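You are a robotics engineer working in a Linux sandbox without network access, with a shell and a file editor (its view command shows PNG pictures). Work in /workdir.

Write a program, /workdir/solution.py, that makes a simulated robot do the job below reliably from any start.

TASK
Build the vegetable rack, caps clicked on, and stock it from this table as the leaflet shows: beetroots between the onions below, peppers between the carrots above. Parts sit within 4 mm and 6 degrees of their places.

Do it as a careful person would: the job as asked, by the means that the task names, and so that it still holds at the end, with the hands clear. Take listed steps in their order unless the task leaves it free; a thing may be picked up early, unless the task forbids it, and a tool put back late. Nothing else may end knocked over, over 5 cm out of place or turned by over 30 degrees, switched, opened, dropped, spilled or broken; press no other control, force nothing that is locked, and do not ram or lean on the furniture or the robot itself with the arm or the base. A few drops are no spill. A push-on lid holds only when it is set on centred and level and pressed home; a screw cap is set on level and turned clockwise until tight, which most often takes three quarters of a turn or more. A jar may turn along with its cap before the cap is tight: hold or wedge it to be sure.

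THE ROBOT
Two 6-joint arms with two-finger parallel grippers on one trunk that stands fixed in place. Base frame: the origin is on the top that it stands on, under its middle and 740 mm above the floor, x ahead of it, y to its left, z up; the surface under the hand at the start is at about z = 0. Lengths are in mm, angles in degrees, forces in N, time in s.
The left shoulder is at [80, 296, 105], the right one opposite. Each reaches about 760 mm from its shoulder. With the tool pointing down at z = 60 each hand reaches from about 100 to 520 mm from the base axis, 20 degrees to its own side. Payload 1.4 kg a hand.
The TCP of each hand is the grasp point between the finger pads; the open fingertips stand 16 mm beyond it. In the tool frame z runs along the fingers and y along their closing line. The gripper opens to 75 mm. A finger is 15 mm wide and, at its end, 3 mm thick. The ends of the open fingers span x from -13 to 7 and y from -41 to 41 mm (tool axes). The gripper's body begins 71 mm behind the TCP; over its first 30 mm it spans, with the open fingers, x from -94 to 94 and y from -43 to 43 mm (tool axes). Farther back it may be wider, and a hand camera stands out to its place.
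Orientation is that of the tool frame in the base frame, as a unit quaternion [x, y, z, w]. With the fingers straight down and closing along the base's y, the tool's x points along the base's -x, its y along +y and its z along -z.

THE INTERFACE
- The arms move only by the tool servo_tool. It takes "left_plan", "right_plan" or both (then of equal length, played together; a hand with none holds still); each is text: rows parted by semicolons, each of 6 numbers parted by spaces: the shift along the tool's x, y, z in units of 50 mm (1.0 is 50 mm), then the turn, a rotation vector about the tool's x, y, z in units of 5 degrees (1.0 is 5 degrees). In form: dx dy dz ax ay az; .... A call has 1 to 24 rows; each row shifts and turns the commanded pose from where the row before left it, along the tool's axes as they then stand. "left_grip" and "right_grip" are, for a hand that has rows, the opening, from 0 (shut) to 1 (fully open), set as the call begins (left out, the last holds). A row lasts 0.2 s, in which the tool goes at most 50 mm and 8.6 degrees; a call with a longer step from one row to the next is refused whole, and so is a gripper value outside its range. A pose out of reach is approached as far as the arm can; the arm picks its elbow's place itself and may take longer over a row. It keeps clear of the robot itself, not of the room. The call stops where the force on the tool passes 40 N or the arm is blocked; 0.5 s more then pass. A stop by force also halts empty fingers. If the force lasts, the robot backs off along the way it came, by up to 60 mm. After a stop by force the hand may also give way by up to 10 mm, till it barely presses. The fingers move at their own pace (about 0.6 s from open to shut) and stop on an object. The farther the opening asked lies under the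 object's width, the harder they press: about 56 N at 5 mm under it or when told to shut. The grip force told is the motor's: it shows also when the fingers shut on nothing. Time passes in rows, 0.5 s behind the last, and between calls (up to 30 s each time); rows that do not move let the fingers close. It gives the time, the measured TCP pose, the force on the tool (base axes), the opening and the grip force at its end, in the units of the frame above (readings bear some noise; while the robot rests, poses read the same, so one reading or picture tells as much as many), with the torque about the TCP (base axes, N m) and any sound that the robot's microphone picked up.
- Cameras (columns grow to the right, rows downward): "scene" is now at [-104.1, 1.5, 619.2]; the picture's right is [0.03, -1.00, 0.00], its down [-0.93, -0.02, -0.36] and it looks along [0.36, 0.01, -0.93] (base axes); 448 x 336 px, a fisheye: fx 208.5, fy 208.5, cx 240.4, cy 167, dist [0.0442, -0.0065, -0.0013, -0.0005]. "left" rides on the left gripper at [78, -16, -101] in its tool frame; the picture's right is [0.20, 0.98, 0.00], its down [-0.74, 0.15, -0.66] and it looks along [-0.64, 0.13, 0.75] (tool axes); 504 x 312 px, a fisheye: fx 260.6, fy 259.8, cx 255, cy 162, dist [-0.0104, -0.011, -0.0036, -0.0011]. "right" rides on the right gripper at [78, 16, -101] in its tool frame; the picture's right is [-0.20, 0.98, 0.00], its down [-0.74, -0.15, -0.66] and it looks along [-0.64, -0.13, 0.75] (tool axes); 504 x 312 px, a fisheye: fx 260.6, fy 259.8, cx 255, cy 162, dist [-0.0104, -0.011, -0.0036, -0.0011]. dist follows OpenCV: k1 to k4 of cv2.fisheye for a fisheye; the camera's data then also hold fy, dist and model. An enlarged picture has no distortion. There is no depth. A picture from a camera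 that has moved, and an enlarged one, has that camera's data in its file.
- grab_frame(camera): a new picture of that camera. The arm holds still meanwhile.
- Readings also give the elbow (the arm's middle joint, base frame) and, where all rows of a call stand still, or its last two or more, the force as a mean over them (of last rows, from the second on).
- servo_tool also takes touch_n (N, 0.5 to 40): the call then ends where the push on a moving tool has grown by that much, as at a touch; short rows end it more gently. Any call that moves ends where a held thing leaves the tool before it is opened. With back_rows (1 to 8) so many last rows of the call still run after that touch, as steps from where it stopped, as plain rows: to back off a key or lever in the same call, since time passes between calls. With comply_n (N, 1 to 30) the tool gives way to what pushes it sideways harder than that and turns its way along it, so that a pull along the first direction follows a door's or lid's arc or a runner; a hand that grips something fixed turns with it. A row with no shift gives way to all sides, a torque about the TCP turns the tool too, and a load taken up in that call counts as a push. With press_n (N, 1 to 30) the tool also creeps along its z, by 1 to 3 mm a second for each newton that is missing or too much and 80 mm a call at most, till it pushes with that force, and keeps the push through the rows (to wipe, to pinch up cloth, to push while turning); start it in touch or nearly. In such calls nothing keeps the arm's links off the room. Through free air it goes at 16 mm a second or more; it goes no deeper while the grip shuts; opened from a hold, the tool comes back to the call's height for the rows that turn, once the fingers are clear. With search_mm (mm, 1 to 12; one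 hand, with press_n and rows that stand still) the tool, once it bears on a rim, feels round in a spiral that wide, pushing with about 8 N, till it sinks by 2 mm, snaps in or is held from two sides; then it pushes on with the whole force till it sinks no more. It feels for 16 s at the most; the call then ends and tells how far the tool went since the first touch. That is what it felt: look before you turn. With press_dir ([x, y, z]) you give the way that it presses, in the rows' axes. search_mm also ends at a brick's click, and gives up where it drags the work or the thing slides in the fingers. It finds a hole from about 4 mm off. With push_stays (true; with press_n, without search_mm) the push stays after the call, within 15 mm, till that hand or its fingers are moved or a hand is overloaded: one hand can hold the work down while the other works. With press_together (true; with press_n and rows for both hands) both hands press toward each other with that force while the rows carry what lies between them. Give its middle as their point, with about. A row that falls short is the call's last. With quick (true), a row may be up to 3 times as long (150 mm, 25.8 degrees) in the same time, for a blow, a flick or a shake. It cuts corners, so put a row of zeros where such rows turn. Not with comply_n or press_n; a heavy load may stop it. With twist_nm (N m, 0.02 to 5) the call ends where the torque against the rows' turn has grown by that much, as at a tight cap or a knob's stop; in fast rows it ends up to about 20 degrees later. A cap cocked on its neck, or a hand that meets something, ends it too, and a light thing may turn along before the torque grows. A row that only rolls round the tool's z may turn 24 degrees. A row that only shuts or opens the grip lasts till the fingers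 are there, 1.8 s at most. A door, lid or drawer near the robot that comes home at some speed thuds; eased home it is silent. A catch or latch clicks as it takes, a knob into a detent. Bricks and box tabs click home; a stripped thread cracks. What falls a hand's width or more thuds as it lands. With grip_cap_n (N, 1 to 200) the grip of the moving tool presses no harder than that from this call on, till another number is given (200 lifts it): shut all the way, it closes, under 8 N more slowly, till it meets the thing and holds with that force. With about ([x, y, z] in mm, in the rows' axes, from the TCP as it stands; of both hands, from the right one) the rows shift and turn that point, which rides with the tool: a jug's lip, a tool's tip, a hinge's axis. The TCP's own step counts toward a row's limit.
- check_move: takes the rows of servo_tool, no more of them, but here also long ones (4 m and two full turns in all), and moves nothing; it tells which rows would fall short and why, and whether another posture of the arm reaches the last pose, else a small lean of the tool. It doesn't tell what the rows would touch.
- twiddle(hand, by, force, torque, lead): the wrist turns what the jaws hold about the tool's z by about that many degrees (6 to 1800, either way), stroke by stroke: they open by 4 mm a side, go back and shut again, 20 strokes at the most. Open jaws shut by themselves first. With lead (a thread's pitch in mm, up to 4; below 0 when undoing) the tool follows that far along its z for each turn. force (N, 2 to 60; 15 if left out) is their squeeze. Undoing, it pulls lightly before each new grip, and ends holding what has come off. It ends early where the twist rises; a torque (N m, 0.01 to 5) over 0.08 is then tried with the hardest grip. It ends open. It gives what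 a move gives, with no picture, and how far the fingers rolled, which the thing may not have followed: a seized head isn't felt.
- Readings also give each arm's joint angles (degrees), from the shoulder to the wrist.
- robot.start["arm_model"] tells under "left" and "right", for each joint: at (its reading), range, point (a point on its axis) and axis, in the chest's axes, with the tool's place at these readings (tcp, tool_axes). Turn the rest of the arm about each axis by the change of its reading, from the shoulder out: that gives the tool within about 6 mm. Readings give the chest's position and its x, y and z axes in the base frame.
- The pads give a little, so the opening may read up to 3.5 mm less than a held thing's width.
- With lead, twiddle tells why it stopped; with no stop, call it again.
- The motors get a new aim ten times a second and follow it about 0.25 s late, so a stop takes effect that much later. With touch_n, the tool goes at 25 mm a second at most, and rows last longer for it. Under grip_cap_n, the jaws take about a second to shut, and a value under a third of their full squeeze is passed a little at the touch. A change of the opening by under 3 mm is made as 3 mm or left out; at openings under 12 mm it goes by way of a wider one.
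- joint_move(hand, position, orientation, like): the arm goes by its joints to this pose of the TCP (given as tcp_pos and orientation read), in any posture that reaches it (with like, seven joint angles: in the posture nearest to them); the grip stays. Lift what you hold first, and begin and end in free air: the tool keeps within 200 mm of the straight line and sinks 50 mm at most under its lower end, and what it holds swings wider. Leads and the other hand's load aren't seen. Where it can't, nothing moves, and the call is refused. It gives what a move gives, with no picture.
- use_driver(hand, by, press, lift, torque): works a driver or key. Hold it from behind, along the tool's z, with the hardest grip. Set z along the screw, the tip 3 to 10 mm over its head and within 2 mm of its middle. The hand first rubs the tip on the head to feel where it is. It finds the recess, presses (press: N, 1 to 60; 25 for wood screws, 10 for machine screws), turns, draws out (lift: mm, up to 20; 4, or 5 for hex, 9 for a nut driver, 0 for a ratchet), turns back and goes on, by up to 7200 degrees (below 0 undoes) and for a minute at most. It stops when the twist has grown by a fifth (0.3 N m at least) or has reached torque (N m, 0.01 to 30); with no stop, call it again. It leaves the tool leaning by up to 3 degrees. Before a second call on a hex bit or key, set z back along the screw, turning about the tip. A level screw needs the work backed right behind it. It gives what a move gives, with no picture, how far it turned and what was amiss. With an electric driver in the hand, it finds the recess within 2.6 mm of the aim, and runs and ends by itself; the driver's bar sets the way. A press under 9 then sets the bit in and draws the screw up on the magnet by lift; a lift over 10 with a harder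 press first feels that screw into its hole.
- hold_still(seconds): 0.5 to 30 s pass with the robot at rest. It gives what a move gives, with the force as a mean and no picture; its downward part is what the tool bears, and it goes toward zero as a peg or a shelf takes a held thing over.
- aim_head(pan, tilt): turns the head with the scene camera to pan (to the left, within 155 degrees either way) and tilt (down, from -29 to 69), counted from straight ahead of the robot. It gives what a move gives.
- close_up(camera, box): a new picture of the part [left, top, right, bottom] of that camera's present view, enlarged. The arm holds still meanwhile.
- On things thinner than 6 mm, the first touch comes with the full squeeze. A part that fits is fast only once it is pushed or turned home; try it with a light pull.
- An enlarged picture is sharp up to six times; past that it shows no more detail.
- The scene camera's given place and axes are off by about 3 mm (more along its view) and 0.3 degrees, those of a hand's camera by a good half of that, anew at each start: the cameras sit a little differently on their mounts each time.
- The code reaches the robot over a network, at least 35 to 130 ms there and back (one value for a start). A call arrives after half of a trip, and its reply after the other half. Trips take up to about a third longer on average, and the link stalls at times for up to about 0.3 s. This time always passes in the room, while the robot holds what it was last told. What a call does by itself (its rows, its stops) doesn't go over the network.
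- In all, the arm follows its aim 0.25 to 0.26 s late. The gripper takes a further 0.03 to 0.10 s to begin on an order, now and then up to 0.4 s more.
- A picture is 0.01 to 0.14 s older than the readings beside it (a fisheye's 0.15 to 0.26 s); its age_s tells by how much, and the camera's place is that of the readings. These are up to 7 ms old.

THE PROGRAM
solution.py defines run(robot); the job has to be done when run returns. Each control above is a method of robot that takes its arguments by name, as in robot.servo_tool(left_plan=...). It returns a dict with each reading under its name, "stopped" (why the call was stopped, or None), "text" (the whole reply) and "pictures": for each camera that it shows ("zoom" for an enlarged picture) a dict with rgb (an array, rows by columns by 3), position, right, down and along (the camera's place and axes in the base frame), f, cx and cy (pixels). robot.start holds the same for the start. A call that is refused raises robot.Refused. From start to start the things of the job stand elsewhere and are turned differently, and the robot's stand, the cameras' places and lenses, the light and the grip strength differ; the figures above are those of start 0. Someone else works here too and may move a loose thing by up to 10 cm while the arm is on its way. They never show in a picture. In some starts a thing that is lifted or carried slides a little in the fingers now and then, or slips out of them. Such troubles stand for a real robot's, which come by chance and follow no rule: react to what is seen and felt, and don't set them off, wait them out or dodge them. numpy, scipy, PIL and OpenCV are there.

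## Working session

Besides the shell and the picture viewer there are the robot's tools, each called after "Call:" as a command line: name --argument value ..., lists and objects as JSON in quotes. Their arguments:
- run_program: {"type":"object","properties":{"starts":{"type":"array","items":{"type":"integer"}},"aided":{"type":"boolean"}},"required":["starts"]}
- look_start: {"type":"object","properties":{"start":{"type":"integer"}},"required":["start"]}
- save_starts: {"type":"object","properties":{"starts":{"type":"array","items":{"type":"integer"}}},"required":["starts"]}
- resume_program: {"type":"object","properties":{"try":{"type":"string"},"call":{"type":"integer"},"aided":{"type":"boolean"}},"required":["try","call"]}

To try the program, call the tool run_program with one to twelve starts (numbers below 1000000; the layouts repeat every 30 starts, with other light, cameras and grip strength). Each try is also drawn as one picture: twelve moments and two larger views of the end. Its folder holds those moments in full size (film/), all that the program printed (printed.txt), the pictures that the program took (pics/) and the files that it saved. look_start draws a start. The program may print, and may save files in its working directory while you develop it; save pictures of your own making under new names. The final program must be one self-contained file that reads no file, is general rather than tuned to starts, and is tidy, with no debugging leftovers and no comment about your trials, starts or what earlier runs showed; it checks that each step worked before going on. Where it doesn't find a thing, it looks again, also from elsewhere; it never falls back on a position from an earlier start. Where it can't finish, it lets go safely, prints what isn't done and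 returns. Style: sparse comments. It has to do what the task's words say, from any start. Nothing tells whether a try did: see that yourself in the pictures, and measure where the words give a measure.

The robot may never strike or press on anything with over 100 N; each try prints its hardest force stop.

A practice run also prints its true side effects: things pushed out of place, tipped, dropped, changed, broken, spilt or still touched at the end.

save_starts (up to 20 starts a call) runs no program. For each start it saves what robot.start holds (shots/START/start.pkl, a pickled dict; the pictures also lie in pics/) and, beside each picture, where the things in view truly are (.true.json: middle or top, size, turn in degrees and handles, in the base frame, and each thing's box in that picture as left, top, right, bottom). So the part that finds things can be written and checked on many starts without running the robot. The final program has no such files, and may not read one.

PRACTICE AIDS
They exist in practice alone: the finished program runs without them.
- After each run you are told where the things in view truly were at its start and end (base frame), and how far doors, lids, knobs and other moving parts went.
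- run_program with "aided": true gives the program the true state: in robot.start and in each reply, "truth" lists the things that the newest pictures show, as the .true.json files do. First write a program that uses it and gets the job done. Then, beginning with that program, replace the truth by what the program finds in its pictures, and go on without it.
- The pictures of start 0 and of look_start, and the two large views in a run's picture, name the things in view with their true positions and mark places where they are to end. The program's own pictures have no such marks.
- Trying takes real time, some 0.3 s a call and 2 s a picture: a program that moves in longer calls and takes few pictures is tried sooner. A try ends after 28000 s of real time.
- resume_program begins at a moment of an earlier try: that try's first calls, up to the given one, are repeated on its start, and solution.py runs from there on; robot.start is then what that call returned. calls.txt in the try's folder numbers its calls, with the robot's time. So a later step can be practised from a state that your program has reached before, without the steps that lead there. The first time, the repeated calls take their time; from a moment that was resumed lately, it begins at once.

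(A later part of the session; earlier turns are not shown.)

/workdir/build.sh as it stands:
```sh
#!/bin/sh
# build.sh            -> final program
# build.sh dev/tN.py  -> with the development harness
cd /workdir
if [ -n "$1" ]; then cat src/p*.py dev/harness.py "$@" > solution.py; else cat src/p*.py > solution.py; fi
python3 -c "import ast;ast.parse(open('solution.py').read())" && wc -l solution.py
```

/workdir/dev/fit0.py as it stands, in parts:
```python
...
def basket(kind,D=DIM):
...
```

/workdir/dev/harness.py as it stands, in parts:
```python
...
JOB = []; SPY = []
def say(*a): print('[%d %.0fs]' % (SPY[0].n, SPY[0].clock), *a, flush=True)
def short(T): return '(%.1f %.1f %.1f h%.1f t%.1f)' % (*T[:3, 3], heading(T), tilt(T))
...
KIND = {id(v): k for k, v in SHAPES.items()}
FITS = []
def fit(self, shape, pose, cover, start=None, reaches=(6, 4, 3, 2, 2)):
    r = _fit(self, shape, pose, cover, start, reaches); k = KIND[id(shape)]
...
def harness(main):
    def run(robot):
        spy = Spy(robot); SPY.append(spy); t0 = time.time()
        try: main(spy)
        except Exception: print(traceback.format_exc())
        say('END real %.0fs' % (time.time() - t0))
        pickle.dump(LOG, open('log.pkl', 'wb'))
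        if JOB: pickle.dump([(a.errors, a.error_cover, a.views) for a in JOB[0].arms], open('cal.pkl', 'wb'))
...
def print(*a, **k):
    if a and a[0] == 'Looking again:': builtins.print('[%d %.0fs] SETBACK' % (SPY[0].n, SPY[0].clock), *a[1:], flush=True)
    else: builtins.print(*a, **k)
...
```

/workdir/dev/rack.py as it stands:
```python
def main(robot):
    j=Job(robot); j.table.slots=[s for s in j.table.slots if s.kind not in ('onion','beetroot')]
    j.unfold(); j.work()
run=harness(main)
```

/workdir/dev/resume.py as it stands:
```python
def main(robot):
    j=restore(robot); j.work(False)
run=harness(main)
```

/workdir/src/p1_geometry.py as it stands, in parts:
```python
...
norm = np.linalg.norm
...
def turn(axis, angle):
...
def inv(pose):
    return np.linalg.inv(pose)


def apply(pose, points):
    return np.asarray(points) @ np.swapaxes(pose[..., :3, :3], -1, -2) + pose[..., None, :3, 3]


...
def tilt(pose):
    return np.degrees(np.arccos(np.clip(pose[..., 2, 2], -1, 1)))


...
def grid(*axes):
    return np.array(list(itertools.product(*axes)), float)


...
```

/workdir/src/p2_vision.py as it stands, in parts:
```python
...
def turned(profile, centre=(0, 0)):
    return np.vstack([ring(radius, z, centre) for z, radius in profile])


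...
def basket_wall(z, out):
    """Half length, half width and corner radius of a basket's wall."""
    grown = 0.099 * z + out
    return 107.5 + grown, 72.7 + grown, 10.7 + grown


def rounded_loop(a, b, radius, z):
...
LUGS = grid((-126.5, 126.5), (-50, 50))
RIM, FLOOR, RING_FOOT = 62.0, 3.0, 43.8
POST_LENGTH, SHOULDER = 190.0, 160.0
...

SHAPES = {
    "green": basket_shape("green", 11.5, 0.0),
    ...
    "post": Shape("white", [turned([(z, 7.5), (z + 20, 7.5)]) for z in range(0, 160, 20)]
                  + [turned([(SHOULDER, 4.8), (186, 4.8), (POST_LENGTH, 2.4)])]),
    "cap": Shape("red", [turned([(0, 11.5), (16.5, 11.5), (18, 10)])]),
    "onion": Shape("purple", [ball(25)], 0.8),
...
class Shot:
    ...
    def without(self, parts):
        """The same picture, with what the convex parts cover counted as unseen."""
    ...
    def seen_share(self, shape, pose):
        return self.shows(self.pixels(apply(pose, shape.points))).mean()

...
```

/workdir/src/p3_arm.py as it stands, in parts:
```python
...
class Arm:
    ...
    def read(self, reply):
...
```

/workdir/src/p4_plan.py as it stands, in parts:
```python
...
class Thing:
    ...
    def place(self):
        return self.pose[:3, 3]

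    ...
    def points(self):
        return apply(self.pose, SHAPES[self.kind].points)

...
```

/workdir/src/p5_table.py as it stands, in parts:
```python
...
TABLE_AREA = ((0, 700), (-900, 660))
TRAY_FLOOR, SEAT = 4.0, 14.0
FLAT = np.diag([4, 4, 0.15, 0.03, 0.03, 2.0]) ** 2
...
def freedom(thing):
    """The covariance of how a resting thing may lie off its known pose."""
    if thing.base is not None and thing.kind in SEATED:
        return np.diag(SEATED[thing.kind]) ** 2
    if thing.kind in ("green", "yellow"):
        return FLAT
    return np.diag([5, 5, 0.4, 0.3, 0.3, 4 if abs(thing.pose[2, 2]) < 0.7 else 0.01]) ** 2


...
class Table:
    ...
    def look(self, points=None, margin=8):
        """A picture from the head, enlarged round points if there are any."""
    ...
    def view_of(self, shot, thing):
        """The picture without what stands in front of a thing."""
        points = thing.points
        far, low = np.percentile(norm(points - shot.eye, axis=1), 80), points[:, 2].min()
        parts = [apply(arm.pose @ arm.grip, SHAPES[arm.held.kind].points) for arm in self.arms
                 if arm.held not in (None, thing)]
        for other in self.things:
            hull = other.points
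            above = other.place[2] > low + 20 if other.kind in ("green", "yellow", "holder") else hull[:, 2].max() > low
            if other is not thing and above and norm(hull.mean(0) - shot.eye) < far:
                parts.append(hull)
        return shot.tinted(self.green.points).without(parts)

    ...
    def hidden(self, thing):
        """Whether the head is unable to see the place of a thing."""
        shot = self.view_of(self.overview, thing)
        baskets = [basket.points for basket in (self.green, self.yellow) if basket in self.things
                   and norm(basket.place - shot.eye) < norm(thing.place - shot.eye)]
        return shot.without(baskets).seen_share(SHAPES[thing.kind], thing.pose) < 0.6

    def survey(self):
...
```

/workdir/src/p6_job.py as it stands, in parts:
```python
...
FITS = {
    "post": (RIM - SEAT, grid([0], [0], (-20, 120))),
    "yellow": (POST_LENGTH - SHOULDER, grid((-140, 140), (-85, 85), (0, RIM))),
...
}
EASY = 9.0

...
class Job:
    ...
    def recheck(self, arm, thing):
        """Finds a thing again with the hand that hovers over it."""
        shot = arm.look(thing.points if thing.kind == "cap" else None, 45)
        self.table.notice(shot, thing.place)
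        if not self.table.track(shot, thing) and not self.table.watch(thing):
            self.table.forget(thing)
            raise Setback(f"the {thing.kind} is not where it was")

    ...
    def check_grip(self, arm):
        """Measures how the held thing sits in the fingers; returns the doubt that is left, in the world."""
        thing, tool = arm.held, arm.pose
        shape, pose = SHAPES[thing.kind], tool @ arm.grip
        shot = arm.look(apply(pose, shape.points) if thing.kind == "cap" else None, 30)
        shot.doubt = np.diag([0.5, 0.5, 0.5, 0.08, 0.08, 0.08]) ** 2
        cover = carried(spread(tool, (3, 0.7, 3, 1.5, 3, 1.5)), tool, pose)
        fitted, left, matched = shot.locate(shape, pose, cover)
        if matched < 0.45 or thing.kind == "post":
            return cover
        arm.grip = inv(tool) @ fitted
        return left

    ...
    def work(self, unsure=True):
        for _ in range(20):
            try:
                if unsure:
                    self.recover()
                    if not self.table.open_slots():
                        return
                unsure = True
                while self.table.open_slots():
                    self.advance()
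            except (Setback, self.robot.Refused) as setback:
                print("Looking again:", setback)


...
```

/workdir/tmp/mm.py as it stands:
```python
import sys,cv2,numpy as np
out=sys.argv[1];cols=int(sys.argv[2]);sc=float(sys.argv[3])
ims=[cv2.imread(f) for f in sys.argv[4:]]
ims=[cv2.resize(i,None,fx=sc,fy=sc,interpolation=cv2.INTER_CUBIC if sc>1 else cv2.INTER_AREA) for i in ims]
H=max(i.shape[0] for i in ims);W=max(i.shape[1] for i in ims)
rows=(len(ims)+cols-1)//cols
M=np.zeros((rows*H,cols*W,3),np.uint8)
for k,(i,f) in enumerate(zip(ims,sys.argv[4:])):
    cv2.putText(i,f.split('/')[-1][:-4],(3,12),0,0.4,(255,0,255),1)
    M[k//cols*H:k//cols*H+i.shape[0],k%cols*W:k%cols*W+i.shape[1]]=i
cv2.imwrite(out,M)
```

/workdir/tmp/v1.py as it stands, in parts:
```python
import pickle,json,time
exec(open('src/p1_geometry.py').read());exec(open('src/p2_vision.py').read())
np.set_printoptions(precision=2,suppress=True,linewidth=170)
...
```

```bash
cd /workdir; grep -v "route\|SNAP\|fit green\|fit yellow" runs/017_start2/printed.txt | cut -c1-190 | sed -n '1,125p'
```

```text
[1 3s]    slide z248 err [-1.5  0.5 -1.   0.2  0.4 -0.1] F [2.8 1.8 3.4] open 75.0
[4 12s]    slide z254 err [-0.8  0.2 -1.2 -0.4  0.1  0.2] F [ 5.3 -0.9  5.7] open 75.0
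[7 19s] RECOVER
[11 19s]    fit holder cam448 m0.76 (338.4 68.2 -0.0 h176.2 t0.0) moved [-1.4 -1.  -0.   0.   0.   0.1] sd [0.5 0.4 0.1 0.  0.  0.1]
[14 19s]    fit holder cam448 m0.75 (338.2 68.1 -0.0 h176.2 t0.1) moved [-0.2 -0.  -0.  -0.1  0.1 -0. ] sd [0.5 0.4 0.4 0.3 0.1 0. ]
[18 19s]    green (254.9 -345.2 -0.0 h93.2 t0.0) 1.00 
[18 19s]    holder (338.2 68.1 -0.0 h176.2 t0.1) 1.00 
[18 19s]    yellow (322.7 -86.8 -0.0 h176.8 t0.0) 1.00 
[18 19s]    carrot (487.3 -347.3 13.5 h-99.2 t86.0) 0.94 
[18 19s]    carrot (413.4 -354.7 13.5 h84.4 t86.0) 0.89 
[18 19s]    onion (143.2 -608.0 29.0 h0.0 t0.0) 0.89 
[18 19s]    onion (346.6 -657.9 29.0 h0.0 t0.0) 0.87 
[18 19s]    onion (262.8 -749.6 29.0 h0.0 t0.0) 0.87 
[18 19s]    beetroot (155.2 -687.8 27.0 h0.0 t0.0) 0.85 
[18 19s]    pepper (242.9 -590.1 42.0 h0.0 t0.0) 0.82 
[18 19s]    post (248.4 74.1 6.1 h176.2 t0.1) 0.80 
[18 19s]    onion (254.9 -667.8 29.0 h0.0 t0.0) 0.79 
[18 19s]    cap (437.6 -220.7 0.0 h0.0 t0.0) 0.78 
[18 19s]    beetroot (340.6 -576.1 27.0 h0.0 t0.0) 0.78 
[18 19s]    cap (525.9 -242.7 0.0 h0.0 t0.0) 0.78 
[18 19s]    post (308.3 70.2 6.0 h176.2 t0.1) 0.77 
[18 19s]    cap (393.5 -469.4 0.0 h0.0 t0.0) 0.76 
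[18 19s]    post (368.1 66.2 5.9 h176.2 t0.1) 0.73 
[18 19s]    post (428.0 62.2 5.9 h176.2 t0.1) 0.66 
[18 19s]    cap (477.8 -547.7 0.0 h0.0 t0.0) 0.65 
[18 19s]    tray (261.9 -678.6 0.0 h7.8 t0.0) 1.00 
[18 19s]    room [array([835.,   0.,   0.]), array([   0. , -929.6,    0. ]), array([ 622.3, -515. ,  119.9])] missing {'pepper': 1}
[18 19s] HUNT
[22 31s]    learn right 1 miss [ 1.7 -3.2 -3.  -1.5 -2.7  2.8] tcp moved [ 6.6 -1.5  1.3] left [ 0.   0.1 -0.  -0.  -0.   0. ]
[25 34s]    learn right 2 miss [-1.4  2.9  0.2  1.2 -0.9  0.1] tcp moved [-0.1  4.6  0. ] left [-0.4 -0.2 -0.1  0.2 -0.2  0.2]
[29 43s]    learn right 3 miss [-0.5  0.3  0.2 -0.4 -0.1 -0.2] tcp moved [ 0.1 -0.2  0.1] left [-0.3 -0.1 -0.  -0.1 -0.1 -0.1]
[33 49s]    learn right 4 miss [-0.8 -0.5  0.5  0.2 -0.2  0. ] tcp moved [-0.2 -0.   0.6] left [-0.3 -0.3  0.2  0.1 -0.1 -0. ]
[38 55s]    learn right 5 miss [-0.1 -0.4 -1.8 -0.1  0.   0.2] tcp moved [-0.1  0.  -1. ] left [ 0.2 -0.3 -0.9 -0.  -0.   0.1]
[41 57s]    learn right 6 miss [-2.2 -0.2  0.2  0.1  0.1  0.4] tcp moved [-0.3  0.2 -0.3] left [-1.6 -0.2  0.2  0.1  0.1  0.3]
[44 63s]    green (254.9 -345.1 -0.0 h93.1 t0.0) 1.00 
[44 63s]    holder (338.2 68.1 -0.0 h176.2 t0.1) 1.00 
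[44 63s]    yellow (322.7 -86.5 -0.0 h176.9 t0.0) 1.00 
[44 63s]    carrot (487.3 -347.3 13.5 h-99.2 t86.0) 0.94 
[44 63s]    carrot (413.4 -354.7 13.5 h84.4 t86.0) 0.89 
[44 63s]    onion (143.2 -608.0 29.0 h0.0 t0.0) 0.89 
[44 63s]    onion (346.6 -657.9 29.0 h0.0 t0.0) 0.87 
[44 63s]    onion (262.8 -749.6 29.0 h0.0 t0.0) 0.87 
[44 63s]    beetroot (155.2 -687.8 27.0 h0.0 t0.0) 0.85 
[44 63s]    pepper (242.9 -590.1 42.0 h0.0 t0.0) 0.82 
[44 63s]    post (248.4 74.1 6.1 h176.2 t0.1) 0.80 
[44 63s]    onion (254.9 -667.8 29.0 h0.0 t0.0) 0.79 
[44 63s]    cap (437.6 -220.7 0.0 h0.0 t0.0) 0.78 
[44 63s]    beetroot (340.6 -576.1 27.0 h0.0 t0.0) 0.78 
[44 63s]    cap (525.9 -242.7 0.0 h0.0 t0.0) 0.78 
[44 63s]    post (308.3 70.2 6.0 h176.2 t0.1) 0.77 
[44 63s]    cap (393.5 -469.4 0.0 h0.0 t0.0) 0.76 
[44 63s]    post (368.1 66.2 5.9 h176.2 t0.1) 0.73 
[44 63s]    post (428.0 62.2 5.9 h176.2 t0.1) 0.66 
[44 63s]    cap (477.8 -547.7 0.0 h0.0 t0.0) 0.65 
[44 63s]    pepper (165.6 -773.1 42.0 h0.0 t0.0) 0.78 
[44 63s]    tray (261.9 -678.6 0.0 h7.8 t0.0) 1.00 
[44 63s]    room [array([835.,   0.,   0.]), array([   0. , -929.6,    0. ]), array([ 622.3, -515. ,  119.9])] missing {}
[44 63s] TAKE right post (248.4 74.1 6.1 h176.2 t0.1) -> (198.0 -221.5 14.0 h33.1 t0.0) slot cost 0.1 0.2 pitch 60 60 [63 13 88 49 88 -2] [ 28 -44 128  67  87  -4]
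[48 75s]    fit post cam504 m0.88 (250.3 79.4 6.0 h176.2 t0.1) moved [ 1.9  5.2 -0.   0.1  0.1 -0. ] sd [1.8 1.9 0.4 0.3 0.2 0. ]
[49 77s]    slide z161 err [-1.   0.1 -0.1 -0.1  0.1  0.1] F [ 1.3 -0.5  1.5] open 42.0
[50 79s]    slide z141 err [ 0.4 -0.6 -0.3 -0.1 -0.2  0. ] F [-0.4 -0.1  0.9] open 42.0
[50 79s]    settle err [ 0.4 -0.6 -0.3 -0.1 -0.2  0. ] F [-0.4 -0.1  0.9]
[52 81s]    fingers 0 -> 13.3 59.7
[53 84s]    slide z185 err [ 0.7  0.7 -0.3  0.  -0.   0. ] F [-2.7 -4.4 -3. ] open 13.4
[57 89s]    learn right 7 miss [ 2.2  0.3  2.8 -0.2  0.7  0.4] tcp moved [-0.   0.3  0.1] left [ 2.1 -0.1  2.6 -0.1  0.7  0.3]
[58 89s]    fit post cam504 m0.93 (196.8 -221.0 85.2 h33.6 t0.7) moved [-6.2 -3.3  2.2  0.1  0.4 -0.1] sd [1.9 1.  1.8 0.5 1.  1.5]
[59 92s]    slide z158 err [ 1.7  1.2  6.1  0.6 -1.5  0.1] F [ 1.4 -0.5  5.2] open 13.4
[64 99s]    settle err [-1.9 -1.3 -2.1  0.   0.7 -0.5] F [ 0.5  1.1 -3. ]
[65 101s]    slide z147 err [-2.8 -0.5  1.9  0.   0.1  0.3] F [ 0.2 -1.9  3.3] open 13.4
[67 103s]    fingers 29.9 -> 30.4 0.0
[68 106s]    slide z205 err [ 1.7  1.4 -1.8 -0.1  0.4  0.3] F [-0.9  2.3 -2.2] open 30.4
[69 106s]    fit post cam504 m0.93 (194.6 -222.8 11.1 h33.5 t3.0) moved [-0.5 -0.6 -3.8  1.4 -2.7  0. ] sd [0.9 0.8 2.4 0.3 0.6 0. ]
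[69 106s] PLACED post (194.6 -222.8 11.1 h33.5 t3.0) local LOOSE misfit -1.00 TRUE ([186.0, -224.0, 107.0], array([-4.2,  1.3,  1. ]), -127.0, 0)
[69 106s] TAKE right post (194.6 -222.8 11.1 h33.5 t3.0) -> (198.1 -221.9 14.0 h33.2 t0.0) slot cost 0.3 0.4 pitch 57 60 [ 33 -50 131  67  94   8] [ 27 -44 128  67  87  -5]
[72 110s]    fit post cam504 m0.99 (193.2 -224.4 11.1 h33.6 t3.0) moved [-1.4 -1.6  0.  -0.5 -0.2 -0. ] sd [1.6 1.2 0.4 0.2 0.3 0. ]
[73 112s]    slide z170 err [-0.3 -0.2  1.   0.2 -0.  -0.3] F [-0.4  1.7  2.4] open 42.4
[74 114s]    slide z146 err [-1.3 -0.7  0.3  0.1 -0.  -0. ] F [-1.5  2.6  2. ] open 42.4
[74 114s]    settle err [-1.3 -0.7  0.3  0.1 -0.  -0. ] F [-1.5  2.6  2. ]
[76 116s]    fingers 0 -> 13.8 60.0
[77 118s]    slide z191 err [ 0.6  0.6 -0.6 -0.2  0.3  0.1] F [-1.2  1.  -3.7] open 13.8
[80 120s]    learn right 8 miss [ 0.7 -0.7  1.   0.   0.1  0.1] tcp moved [0.1 0.  0.1] left [ 0.6 -0.7  0.9  0.   0.1  0.1]
[81 120s]    fit post cam504 m0.96 (193.6 -224.1 77.1 h33.1 t2.3) moved [-5.3 -3.9  0.6 -1.4  1.8  0.1] sd [1.8 1.  1.8 0.4 0.9 1.4]
[82 123s]    slide z160 err [ 0.2  0.8  4.1  0.7 -0.8 -0.2] F [-0.6  0.6  4.6] open 13.8
[87 129s]    settle err [ 0.6  0.9  1.1  0.3 -0.7 -0. ] F [-1.9 -2.6  8.1]
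[88 130s]    slide z149 err [-0.7  0.9  5.9  0.7 -1.1  0.2] F [-0.4 -2.3  5.3] open 13.8
[90 132s]    fingers 30.3 -> 30.7 0.0
[91 135s]    slide z211 err [1.3 1.6 0.4 0.1 0.3 0.2] F [-1.2  2.  -2.8] open 30.7
[92 135s]    fit post cam504 m0.93 (191.5 -224.0 14.3 h35.4 t3.2) moved [-0.2 -0.9 -4.7  0.9 -1.6 -0. ] sd [0.9 0.8 2.4 0.4 0.6 0. ]
[92 135s] PLACED post (191.5 -224.0 14.3 h35.4 t3.2) local [ 1.6 -1.9  0.3] misfit 0.64 TRUE ([186.0, -224.0, 107.0], array([-0.9,  2.6, -2.1]), -115.0, 0)
[92 135s] TAKE right post (308.3 70.2 6.0 h176.2 t0.1) -> (289.3 -216.6 14.0 h35.3 t0.0) slot cost 0.0 0.1 pitch 65 65 [55 25 71 60 85 -9] [ 17 -20 116  61  82 -16]
[95 141s]    fit post cam504 m0.79 (310.6 77.3 6.0 h176.2 t0.5) moved [ 2.3  7.1  0.   0.3  0.4 -0. ] sd [1.8 1.7 0.4 0.3 0.2 0. ]
[96 144s]    slide z165 err [-0.7 -0.8 -0.1 -0.1 -0.1  0.1] F [ 0.4 -0.8  1.8] open 41.7
[97 145s]    slide z144 err [-1.2 -0.6  1.2 -0.  -0.   0.2] F [ 0.9 -0.7  2.4] open 41.7
[97 145s]    settle err [-1.2 -0.6  1.2 -0.  -0.   0.2] F [ 0.9 -0.7  2.4]
[99 148s]    fingers 0 -> 13.3 60.0
[100 150s]    slide z190 err [ 0.5  0.5  0.4 -0.1 -0.  -0. ] F [-3.8 -5.4 -5.1] open 13.3
[105 156s]    fit post cam504 m0.93 (283.7 -221.3 79.4 h34.7 t2.3) moved [-9.9 -6.8  0.4 -1.4  2.2 -0.2] sd [1.6 0.9 1.9 0.4 0.8 1.4]
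[106 159s]    slide z163 err [22.6 15.4 34.6  5.2 -9.5  1. ] F [ 0.8  0.7 13.6] open 13.3
[111 167s]    settle err [30.9 18.1 21.7  5.1 -8.5  1. ] F [ 0.5  3.5 13.1]
[112 169s]    slide z152 err [ 29.2  18.2  34.4   5.9 -10.    1. ] F [ 0.3  1.3 13.2] open 13.3
[114 171s]    fingers 29.8 -> 29.3 0.0
[115 175s]    slide z245 err [-0.3  0.6  0.2  0.1 -0.1  0.2] F [ 0.4  1.7 -2.4] open 29.3
[116 175s]    fit post cam504 m0.81 (342.2 -183.8 53.5 h36.3 t12.9) moved [-0.2  0.1  2.7  0.8 -1.1 -0. ] sd [0.9 0.8 2.2 0.3 0.6 0. ]
[116 175s] PLACED post (342.2 -183.8 53.5 h36.3 t12.9) local LOOSE misfit -1.00 TRUE ([294.0, -209.0, 147.0], array([-30.1, -14.1,   0.9]), -129.0, 10)
[116 175s] TAKE right post (342.2 -183.8 53.5 h36.3 t12.9) -> (289.5 -216.5 13.9 h25.1 t0.0) slot cost 0.0 0.0 pitch 58 70 [ 20 -19 109  59  92  15] [ 19 -15 111  65  88  -5]
[119 179s]    fit post cam504 m0.60 (325.9 -184.2 53.4 h36.3 t13.0) moved [-16.4  -0.4  -0.1   0.   -0.1  -0. ] sd [1.6 1.2 0.4 0.2 0.3 0. ]
[119 179s] TAKE right post (325.9 -184.2 53.4 h36.3 t13.0) -> (289.5 -216.5 13.9 h35.1 t0.0) slot cost 0.0 0.0 pitch 53 65 [ 23 -27 116  55  95  17] [ 17 -20 116  61  82 -16]
[121 182s]    fit post cam504 m0.48 (305.3 -185.2 53.3 h36.3 t13.1) moved [-20.6  -1.   -0.1  -0.   -0.1  -0. ] sd [1.8 1.2 0.4 0.2 0.3 0. ]
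[121 182s] TAKE right post (305.3 -185.2 53.3 h36.3 t13.1) -> (289.5 -216.5 13.9 h35.1 t0.0) slot cost 0.0 0.0 pitch 52 65 [ 24 -31 118  56  92   8] [ 17 -20 116  61  82 -16]
[123 185s]    fit post cam504 m0.61 (314.0 -193.8 53.3 h36.3 t13.0) moved [ 8.7 -8.6  0.  -0.2  0.  -0. ] sd [1.9 1.2 0.4 0.2 0.3 0. ]
[123 185s] TAKE right post (314.0 -193.8 53.3 h36.3 t13.0) -> (289.5 -216.5 13.9 h35.1 t0.0) slot cost 0.0 0.0 pitch 53 65 [ 22 -30 117  56  95  16] [ 17 -20 116  61  82 -16]
[125 187s]    fit post cam504 m0.51 (291.7 -190.6 53.2 h36.4 t13.0) moved [-22.3   3.1  -0.1  -0.3  -0.2  -0. ] sd [1.7 1.1 0.4 0.2 0.3 0. ]
[125 187s] TAKE right post (291.7 -190.6 53.2 h36.4 t13.0) -> (289.5 -216.5 13.9 h35.1 t0.0) slot cost 0.0 0.0 pitch 52 65 [ 23 -35 120  58  87  -2] [ 17 -20 116  61  82 -16]
[128 191s]    fit post cam504 m0.55 (302.6 -198.5 53.2 h36.2 t13.1) moved [10.9 -7.8  0.   0.9  0.4  0. ] sd [1.9 1.2 0.4 0.2 0.3 0. ]
[128 191s] TAKE right post (302.6 -198.5 53.2 h36.2 t13.1) -> (289.5 -216.5 13.9 h35.1 t0.0) slot cost 0.0 0.0 pitch 52 65 [ 19 -33 119  57  88   5] [ 17 -20 116  61  82 -16]
[130 194s]    fit post cam504 m0.52 (307.0 -197.9 53.2 h36.2 t13.0) moved [ 4.4  0.5  0.  -0.3 -0.  -0. ] sd [2.1 1.2 0.4 0.2 0.3 0. ]
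[131 196s]    slide z205 err [-0.2  0.3 -2.1 -0.1  0.4  0. ] F [-0.5 -1.   1.4] open 42.4
[132 198s]    slide z187 err [-0.4  0.4 -1.8 -0.   0.5 -0. ] F [ 0.6 -1.   2.1] open 42.4
[132 198s]    settle err [-0.4  0.4 -1.8 -0.   0.5 -0. ] F [ 0.6 -1.   2.1]
[134 200s]    fingers 0 -> 0.0 46.1
[134 200s] SETBACK the fingers missed the post
[134 200s] RECOVER
[136 201s]    fingers 12.0 -> 12.0 0.1
[143 210s]    fit holder cam448 m1.00 (338.2 68.1 -0.0 h176.2 t0.1) moved [ 0.  -0.1 -0.  -0.   0.   0. ] sd [0.5 0.4 0.4 0.3 0.2 0. ]
Traceback (most recent call last):
```

```bash
cd /workdir; grep "TAKE\|  cap " runs/017_start0/printed.txt | cut -c1-200; python3 tmp/mm.py tmp/a.png 2 1 runs/017_start0/f045_cap.jpg runs/017_start0/f046_cap.jpg runs/017_start2/f048_post.jpg runs/017_start2/f058_post.jpg
```

```text
[18 19s]    cap (540.0 -20.0 0.0 h0.0 t0.0) 0.80 
[18 19s]    cap (427.6 72.2 0.0 h0.0 t0.0) 0.76 
[18 19s]    cap (457.7 -196.6 0.0 h0.0 t0.0) 0.73 
[18 19s]    cap (409.6 -174.5 0.0 h0.0 t0.0) 0.60 
[18 19s] TAKE right cap (409.6 -174.5 0.0 h0.0 t0.0) -> (160.0 90.0 0.0 h180.0 t0.0) SPOT cost 1.8 9.7 pitch 80 80 [20 25 97 48 90  0] [  77   32   87   64   80 -103]
```

View /workdir/tmp/a.png

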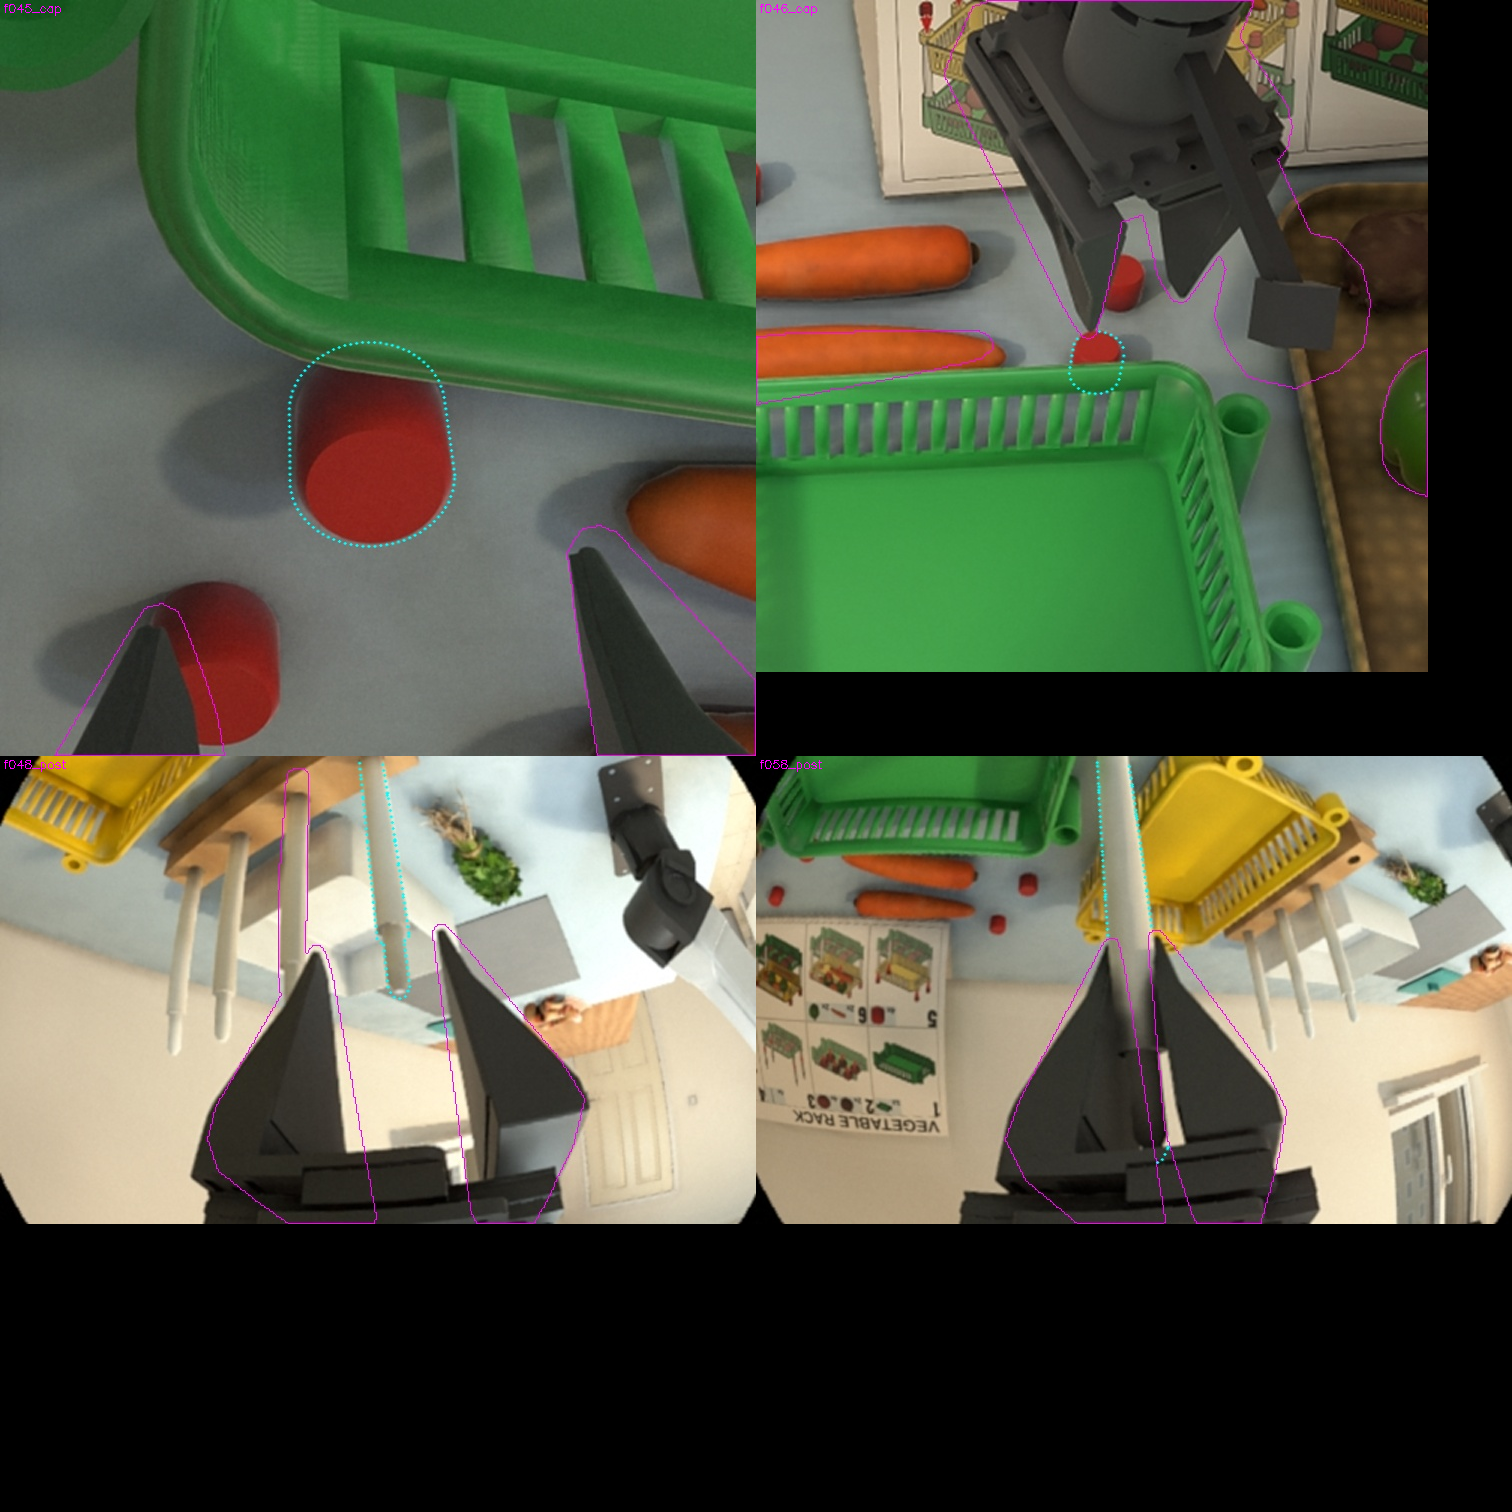

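```bash
cd /workdir; grep -ho '"name": "post cap"[^}]*}' shots/*/pics/000_*.true.json | head -4; python3 - <<'EOF'
def sub(path, old, new, count=1):
    s=open(path).read()
    assert old in s, (path, old)
    open(path,'w').write(s.replace(old,new,count))
p='dev/harness.py'
sub(p,'FITS = []\n','')
sub(p,"def say(*a): print('[%d %.0fs]' % (SPY[0].n, SPY[0].clock), *a, flush=True)",
"""OUT = open('log.txt', 'w')
def say(*a):
    builtins.print('[%d %.0fs]' % (SPY[0].n, SPY[0].clock), *a, flush=True, file=OUT)
    if a[0].startswith(('SETBACK', 'END', 'STOPPED')): builtins.print('[%d %.0fs]' % (SPY[0].n, SPY[0].clock), *[str(x)[:90] for x in a], flush=True)""")
sub(p,"builtins.print('[%d %.0fs] SETBACK' % (SPY[0].n, SPY[0].clock), *a[1:], flush=True)","say('SETBACK', *a[1:])")
sub(p,"print(traceback.format_exc())","say(traceback.format_exc()); print(traceback.format_exc()[-300:])")
p='src/p5_table.py'
sub(p,'TRAY_FLOOR, SEAT = 4.0, 14.0','TRAY_FLOOR, SEAT = 4.0, 12.0')
sub(p,'''    if thing.kind in ("green", "yellow"):
        return FLAT
''','''    if thing.kind in ("green", "yellow", "holder"):
        return FLAT
    if thing.kind == "post" and tilt(thing.pose) < 45:
        return np.diag([3, 3, 2.5, 0.3, 0.3, 0.01]) ** 2
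''')
sub(p,'''            hull = other.points
            above = other.place[2] > low + 20 if other.kind in ("green", "yellow", "holder") else hull[:, 2].max() > low
            if other is not thing and above and norm(hull.mean(0) - shot.eye) < far:
                parts.append(hull)
''','''            if other is thing:
                continue
            hulls = [other.points]
            if other.kind in LUG_HULLS:
                hulls = apply(other.pose, LUG_HULLS[other.kind])
                eye, middle = apply(inv(other.pose), [shot.eye, points.mean(0)])
                parts += [apply(other.pose, hull) for normal, offset, hull in SCREENS
                          if (eye @ normal > offset) != (middle @ normal > offset) or middle[2] < 0]
            parts += [hull for hull in hulls if hull[:, 2].max() > low + 4 and norm(hull.mean(0) - shot.eye) < far]
''')
sub(p,'''        far, low = np.percentile(norm(points - shot.eye, axis=1), 80), points[:, 2].min()''',
'''        far, low = np.percentile(norm(points - shot.eye, axis=1), 90), points[:, 2].min()''')
sub(p,'''        shot = self.view_of(self.overview, thing)
        baskets = [basket.points for basket in (self.green, self.yellow) if basket in self.things
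                   and norm(basket.place - shot.eye) < norm(thing.place - shot.eye)]
        return shot.without(baskets).seen_share(SHAPES[thing.kind], thing.pose) < 0.6
''','''        return bool(self.view_of(self.overview, thing).seen_share(SHAPES[thing.kind], thing.pose) < 0.6)
''')
p='src/p2_vision.py'
sub(p,'''SHAPES = {''','''
def basket_screens():
    """A basket's floor and walls, each as a plane's normal and offset and as the corners of what it hides."""
    screens = [((0, 0, 1), 0, rounded_loop(*basket_wall(0, 1), 0))]
    for side in range(4):
        (a, b), (c, d) = (basket_wall(z, out)[:2][::1 - 2 * (side % 2)] for z, out in ((0, 1), (RIM, 3)))
        corners = np.vstack([grid((-a, a), (b, b - 3), [0]), grid((-c, c), (d, d - 6), [RIM + 1])])
        screens.append((turn("z", 90 * side)[:3, 1], d - 3, apply(turn("z", 90 * side), corners)))
    return screens


SCREENS = basket_screens()
LUG_HULLS = {kind: np.array([turned([(foot, 13), (RIM, 13)], lug) for lug in LUGS])
             for kind, foot in (("green", 0), ("yellow", RING_FOOT))}
SHAPES = {''')
sub(p,'''[turned([(0, 11.5), (16.5, 11.5), (18, 10)])]),''','''[turned([(0, 11.3), (18, 10.3)])], 0.5),''')
sub(p,'''(186, 4.8), (POST_LENGTH, 2.4)])]),''','''(186, 4.8), (POST_LENGTH, 2.4)])], 0.25),''')
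p='src/p6_job.py'
sub(p,'''    "post": (RIM - SEAT, grid([0], [0], (-20, 120))),''','''    "post": (RIM - SEAT, grid([0], [0], (-10, POST_LENGTH))),''')
sub(p,'''arm.look(thing.points if thing.kind == "cap" else None, 45)''','''arm.look(thing.points if thing.kind == "cap" else None, 80)''')
sub(p,'''if thing.kind == "cap" else None, 30)''','''if thing.kind == "cap" else None, 60)''')
EOF
python3 - <<'EOF'
import numpy as np
exec(open('/workdir/src/p1_geometry.py').read());exec(open('/workdir/src/p2_vision.py').read())
for s in SCREENS[1:3]: print(s)
EOF
```

```text
"name": "post cap", "centre": [407.0, -45.0, 9.0], "size": [23.0, 23.0, 18.0], "yaw": -89.0, "tilt": 0, "foot_top_z": [0.0, 18.0], "box": [-21, 58, -3, 87]}
"name": "post cap", "centre": [407.0, -45.0, 9.0], "size": [23.0, 23.0, 18.0], "yaw": -89.0, "tilt": 0, "foot_top_z": [0.0, 18.0], "box": [468, 44, 495, 76]}
"name": "post cap", "centre": [407.0, -45.0, 9.0], "size": [23.0, 23.0, 18.0], "yaw": -89.0, "tilt": 0, "foot_top_z": [0.0, 18.0]}
(array([-0.,  1.,  0.]), 78.83800000000001, array([[-108.5  ,   73.7  ,    0.   ],
       [-108.5  ,   70.7  ,    0.   ],
       [ 108.5  ,   73.7  ,    0.   ],
       [ 108.5  ,   70.7  ,    0.   ],
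       [-116.638,   81.838,   63.   ],
       [-116.638,   75.838,   63.   ],
       [ 116.638,   81.838,   63.   ],
       [ 116.638,   75.838,   63.   ]]))
(array([-1.000000e+00,  6.123234e-17,  0.000000e+00]), 113.638, array([[-108.5  ,  -73.7  ,    0.   ],
       [-105.5  ,  -73.7  ,    0.   ],
       [-108.5  ,   73.7  ,    0.   ],
       [-105.5  ,   73.7  ,    0.   ],
       [-116.638,  -81.838,   63.   ],
       [-110.638,  -81.838,   63.   ],
       [-116.638,   81.838,   63.   ],
       [-110.638,   81.838,   63.   ]]))
```

```bash
cd /workdir; sed -i 's/        for _ in range(20):$/        for _ in range(SETBACKS):/; s/^EASY = 9.0$/EASY, SETBACKS = 9.0, 20/' src/p6_job.py; sed -i 's/^def main(robot):/SETBACKS=4\ndef main(robot):/' dev/rack.py dev/resume.py; ./build.sh dev/rack.py
```

```text
1949 solution.py
```

Call:
run_program --starts '[0,2]' --aided true

```text
start 0: the program ran to its end; ended at 724 s after 485 calls; force stops 0; side effects: vr post2 is still touched; picture: runs/018_start0/film.png
truly, at the start (base frame, mm): green basket middle [290.0, -85.0, 31.0], turned -92.0 degrees; yellow basket middle [326.0, 189.0, 31.0], turned 2.0 degrees; rack post middle [225.0, 350.0, 101.0], turned -91.0 degrees; rack post middle [285.0, 348.0, 101.0], turned -91.0 degrees; rack post middle [345.0, 347.0, 101.0], turned -91.0 degrees; rack post middle [405.0, 345.0, 101.0], turned -91.0 degrees; red onion middle [243.0, -306.0, 29.0], turned -94.0 degrees; red onion middle [340.0, -387.0, 29.0], turned 66.0 degrees; red onion middle [328.0, -470.0, 29.0], turned 106.0 degrees; red onion middle [429.0, -401.0, 29.0], turned -174.0 degrees; beetroot middle [237.0, -384.0, 27.0], turned -55.0 degrees; beetroot middle [444.0, -317.0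, 27.0], turned 145.0 degrees; green pepper middle [228.0, -470.0, 42.0], turned -15.0 degrees; green pepper middle [344.0, -310.0, 42.0], turned 25.0 degrees; carrot middle [419.0, -58.0, 14.0], turned -90.0 degrees; carrot middle [479.0, -50.0, 14.0], turned 87.0 degrees
truly, at the end (base frame, mm): green basket middle [290.0, -84.0, 31.0], turned -93.0 degrees; yellow basket middle [326.0, 189.0, 31.0], turned 2.0 degrees; rack post middle [334.0, -213.0, 107.0], turned 167.0 degrees; rack post middle [234.0, -208.0, 107.0], turned -153.0 degrees; rack post middle [349.0, 39.0, 161.0], turned -145.0 degrees; rack post middle [245.0, 45.0, 107.0], turned -153.0 degrees; red onion middle [243.0, -306.0, 29.0], turned -94.0 degrees; red onion middle [340.0, -387.0, 29.0], turned 66.0 degrees; red onion middle [328.0, -470.0, 29.0], turned 106.0 degrees; red onion middle [429.0, -401.0, 29.0], turned -174.0 degrees; beetroot middle [237.0, -384.0, 27.0], turned -55.0 degrees; beetroot middle [444.0, -317.0, 27.0], turned 145.0 degrees; green pepper middle [228.0, -470.0, 42.0], turned -15.0 degrees; green pepper middle [344.0, -310.0, 42.0], turned 25.0 degrees; carrot middle [419.0, -58.0, 14.0], turned -90.0 degrees; carrot middle [479.0, -50.0, 14.0], turned 87.0 degrees
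[175 293s] SETBACK the post doesn't sit right
[329 522s] SETBACK the post doesn't go home
[403 618s] SETBACK the post doesn't go home
[485 724s] SETBACK the post doesn't go home
[485 724s] END real 1187s

start 2: the program ran to its end; ended at 453 s after 322 calls; force stops 0; side effects: none; picture: runs/018_start2/film.png
truly, at the start (base frame, mm): green basket middle [251.0, -343.0, 31.0], turned -87.0 degrees; yellow basket middle [319.0, -85.0, 31.0], turned 177.0 degrees; rack post middle [244.0, 76.0, 101.0], turned -94.0 degrees; rack post middle [304.0, 72.0, 101.0], turned -94.0 degrees; rack post middle [364.0, 68.0, 101.0], turned -94.0 degrees; rack post middle [424.0, 64.0, 101.0], turned -94.0 degrees; red onion middle [142.0, -610.0, 29.0], turned -81.0 degrees; red onion middle [255.0, -666.0, 29.0], turned 79.0 degrees; red onion middle [262.0, -750.0, 29.0], turned 119.0 degrees; red onion middle [345.0, -660.0, 29.0], turned -161.0 degrees; beetroot middle [153.0, -687.0, 27.0], turned -42.0 degrees; beetroot middle [340.0, -575.0, 27.0], turned 158.0 degrees; green pepper middle [164.0, -772.0, 42.0], turned -2.0 degrees; green pepper middle [241.0, -590.0, 42.0], turned 38.0 degrees; carrot middle [410.0, -352.0, 14.0], turned -98.0 degrees; carrot middle [487.0, -347.0, 14.0], turned 83.0 degrees
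truly, at the end (base frame, mm): green basket middle [234.0, -359.0, 31.0], turned -78.0 degrees; yellow basket middle [234.0, -359.0, 157.0], turned 102.0 degrees; rack post middle [158.0, -246.0, 107.0], turned -118.0 degrees; rack post middle [256.0, -225.0, 107.0], turned -130.0 degrees; rack post middle [309.0, -472.0, 107.0], turned -168.0 degrees; rack post middle [212.0, -493.0, 107.0], turned 163.0 degrees; red onion middle [142.0, -610.0, 29.0], turned -81.0 degrees; red onion middle [255.0, -666.0, 29.0], turned 79.0 degrees; red onion middle [262.0, -750.0, 29.0], turned 119.0 degrees; red onion middle [345.0, -660.0, 29.0], turned -161.0 degrees; beetroot middle [153.0, -687.0, 27.0], turned -42.0 degrees; beetroot middle [340.0, -575.0, 27.0], turned 158.0 degrees; green pepper middle [164.0, -772.0, 42.0], turned -2.0 degrees; green pepper middle [241.0, -590.0, 42.0], turned 38.0 degrees; carrot middle [410.0, -352.0, 14.0], turned -98.0 degrees; carrot middle [487.0, -347.0, 14.0], turned 83.0 degrees
[148 215s] SETBACK the post doesn't sit right
[215 308s] SETBACK the post doesn't sit right
[281 399s] SETBACK the post doesn't sit right
[322 453s] SETBACK the left hand can't get its bearings
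[322 453s] END real 759s
```

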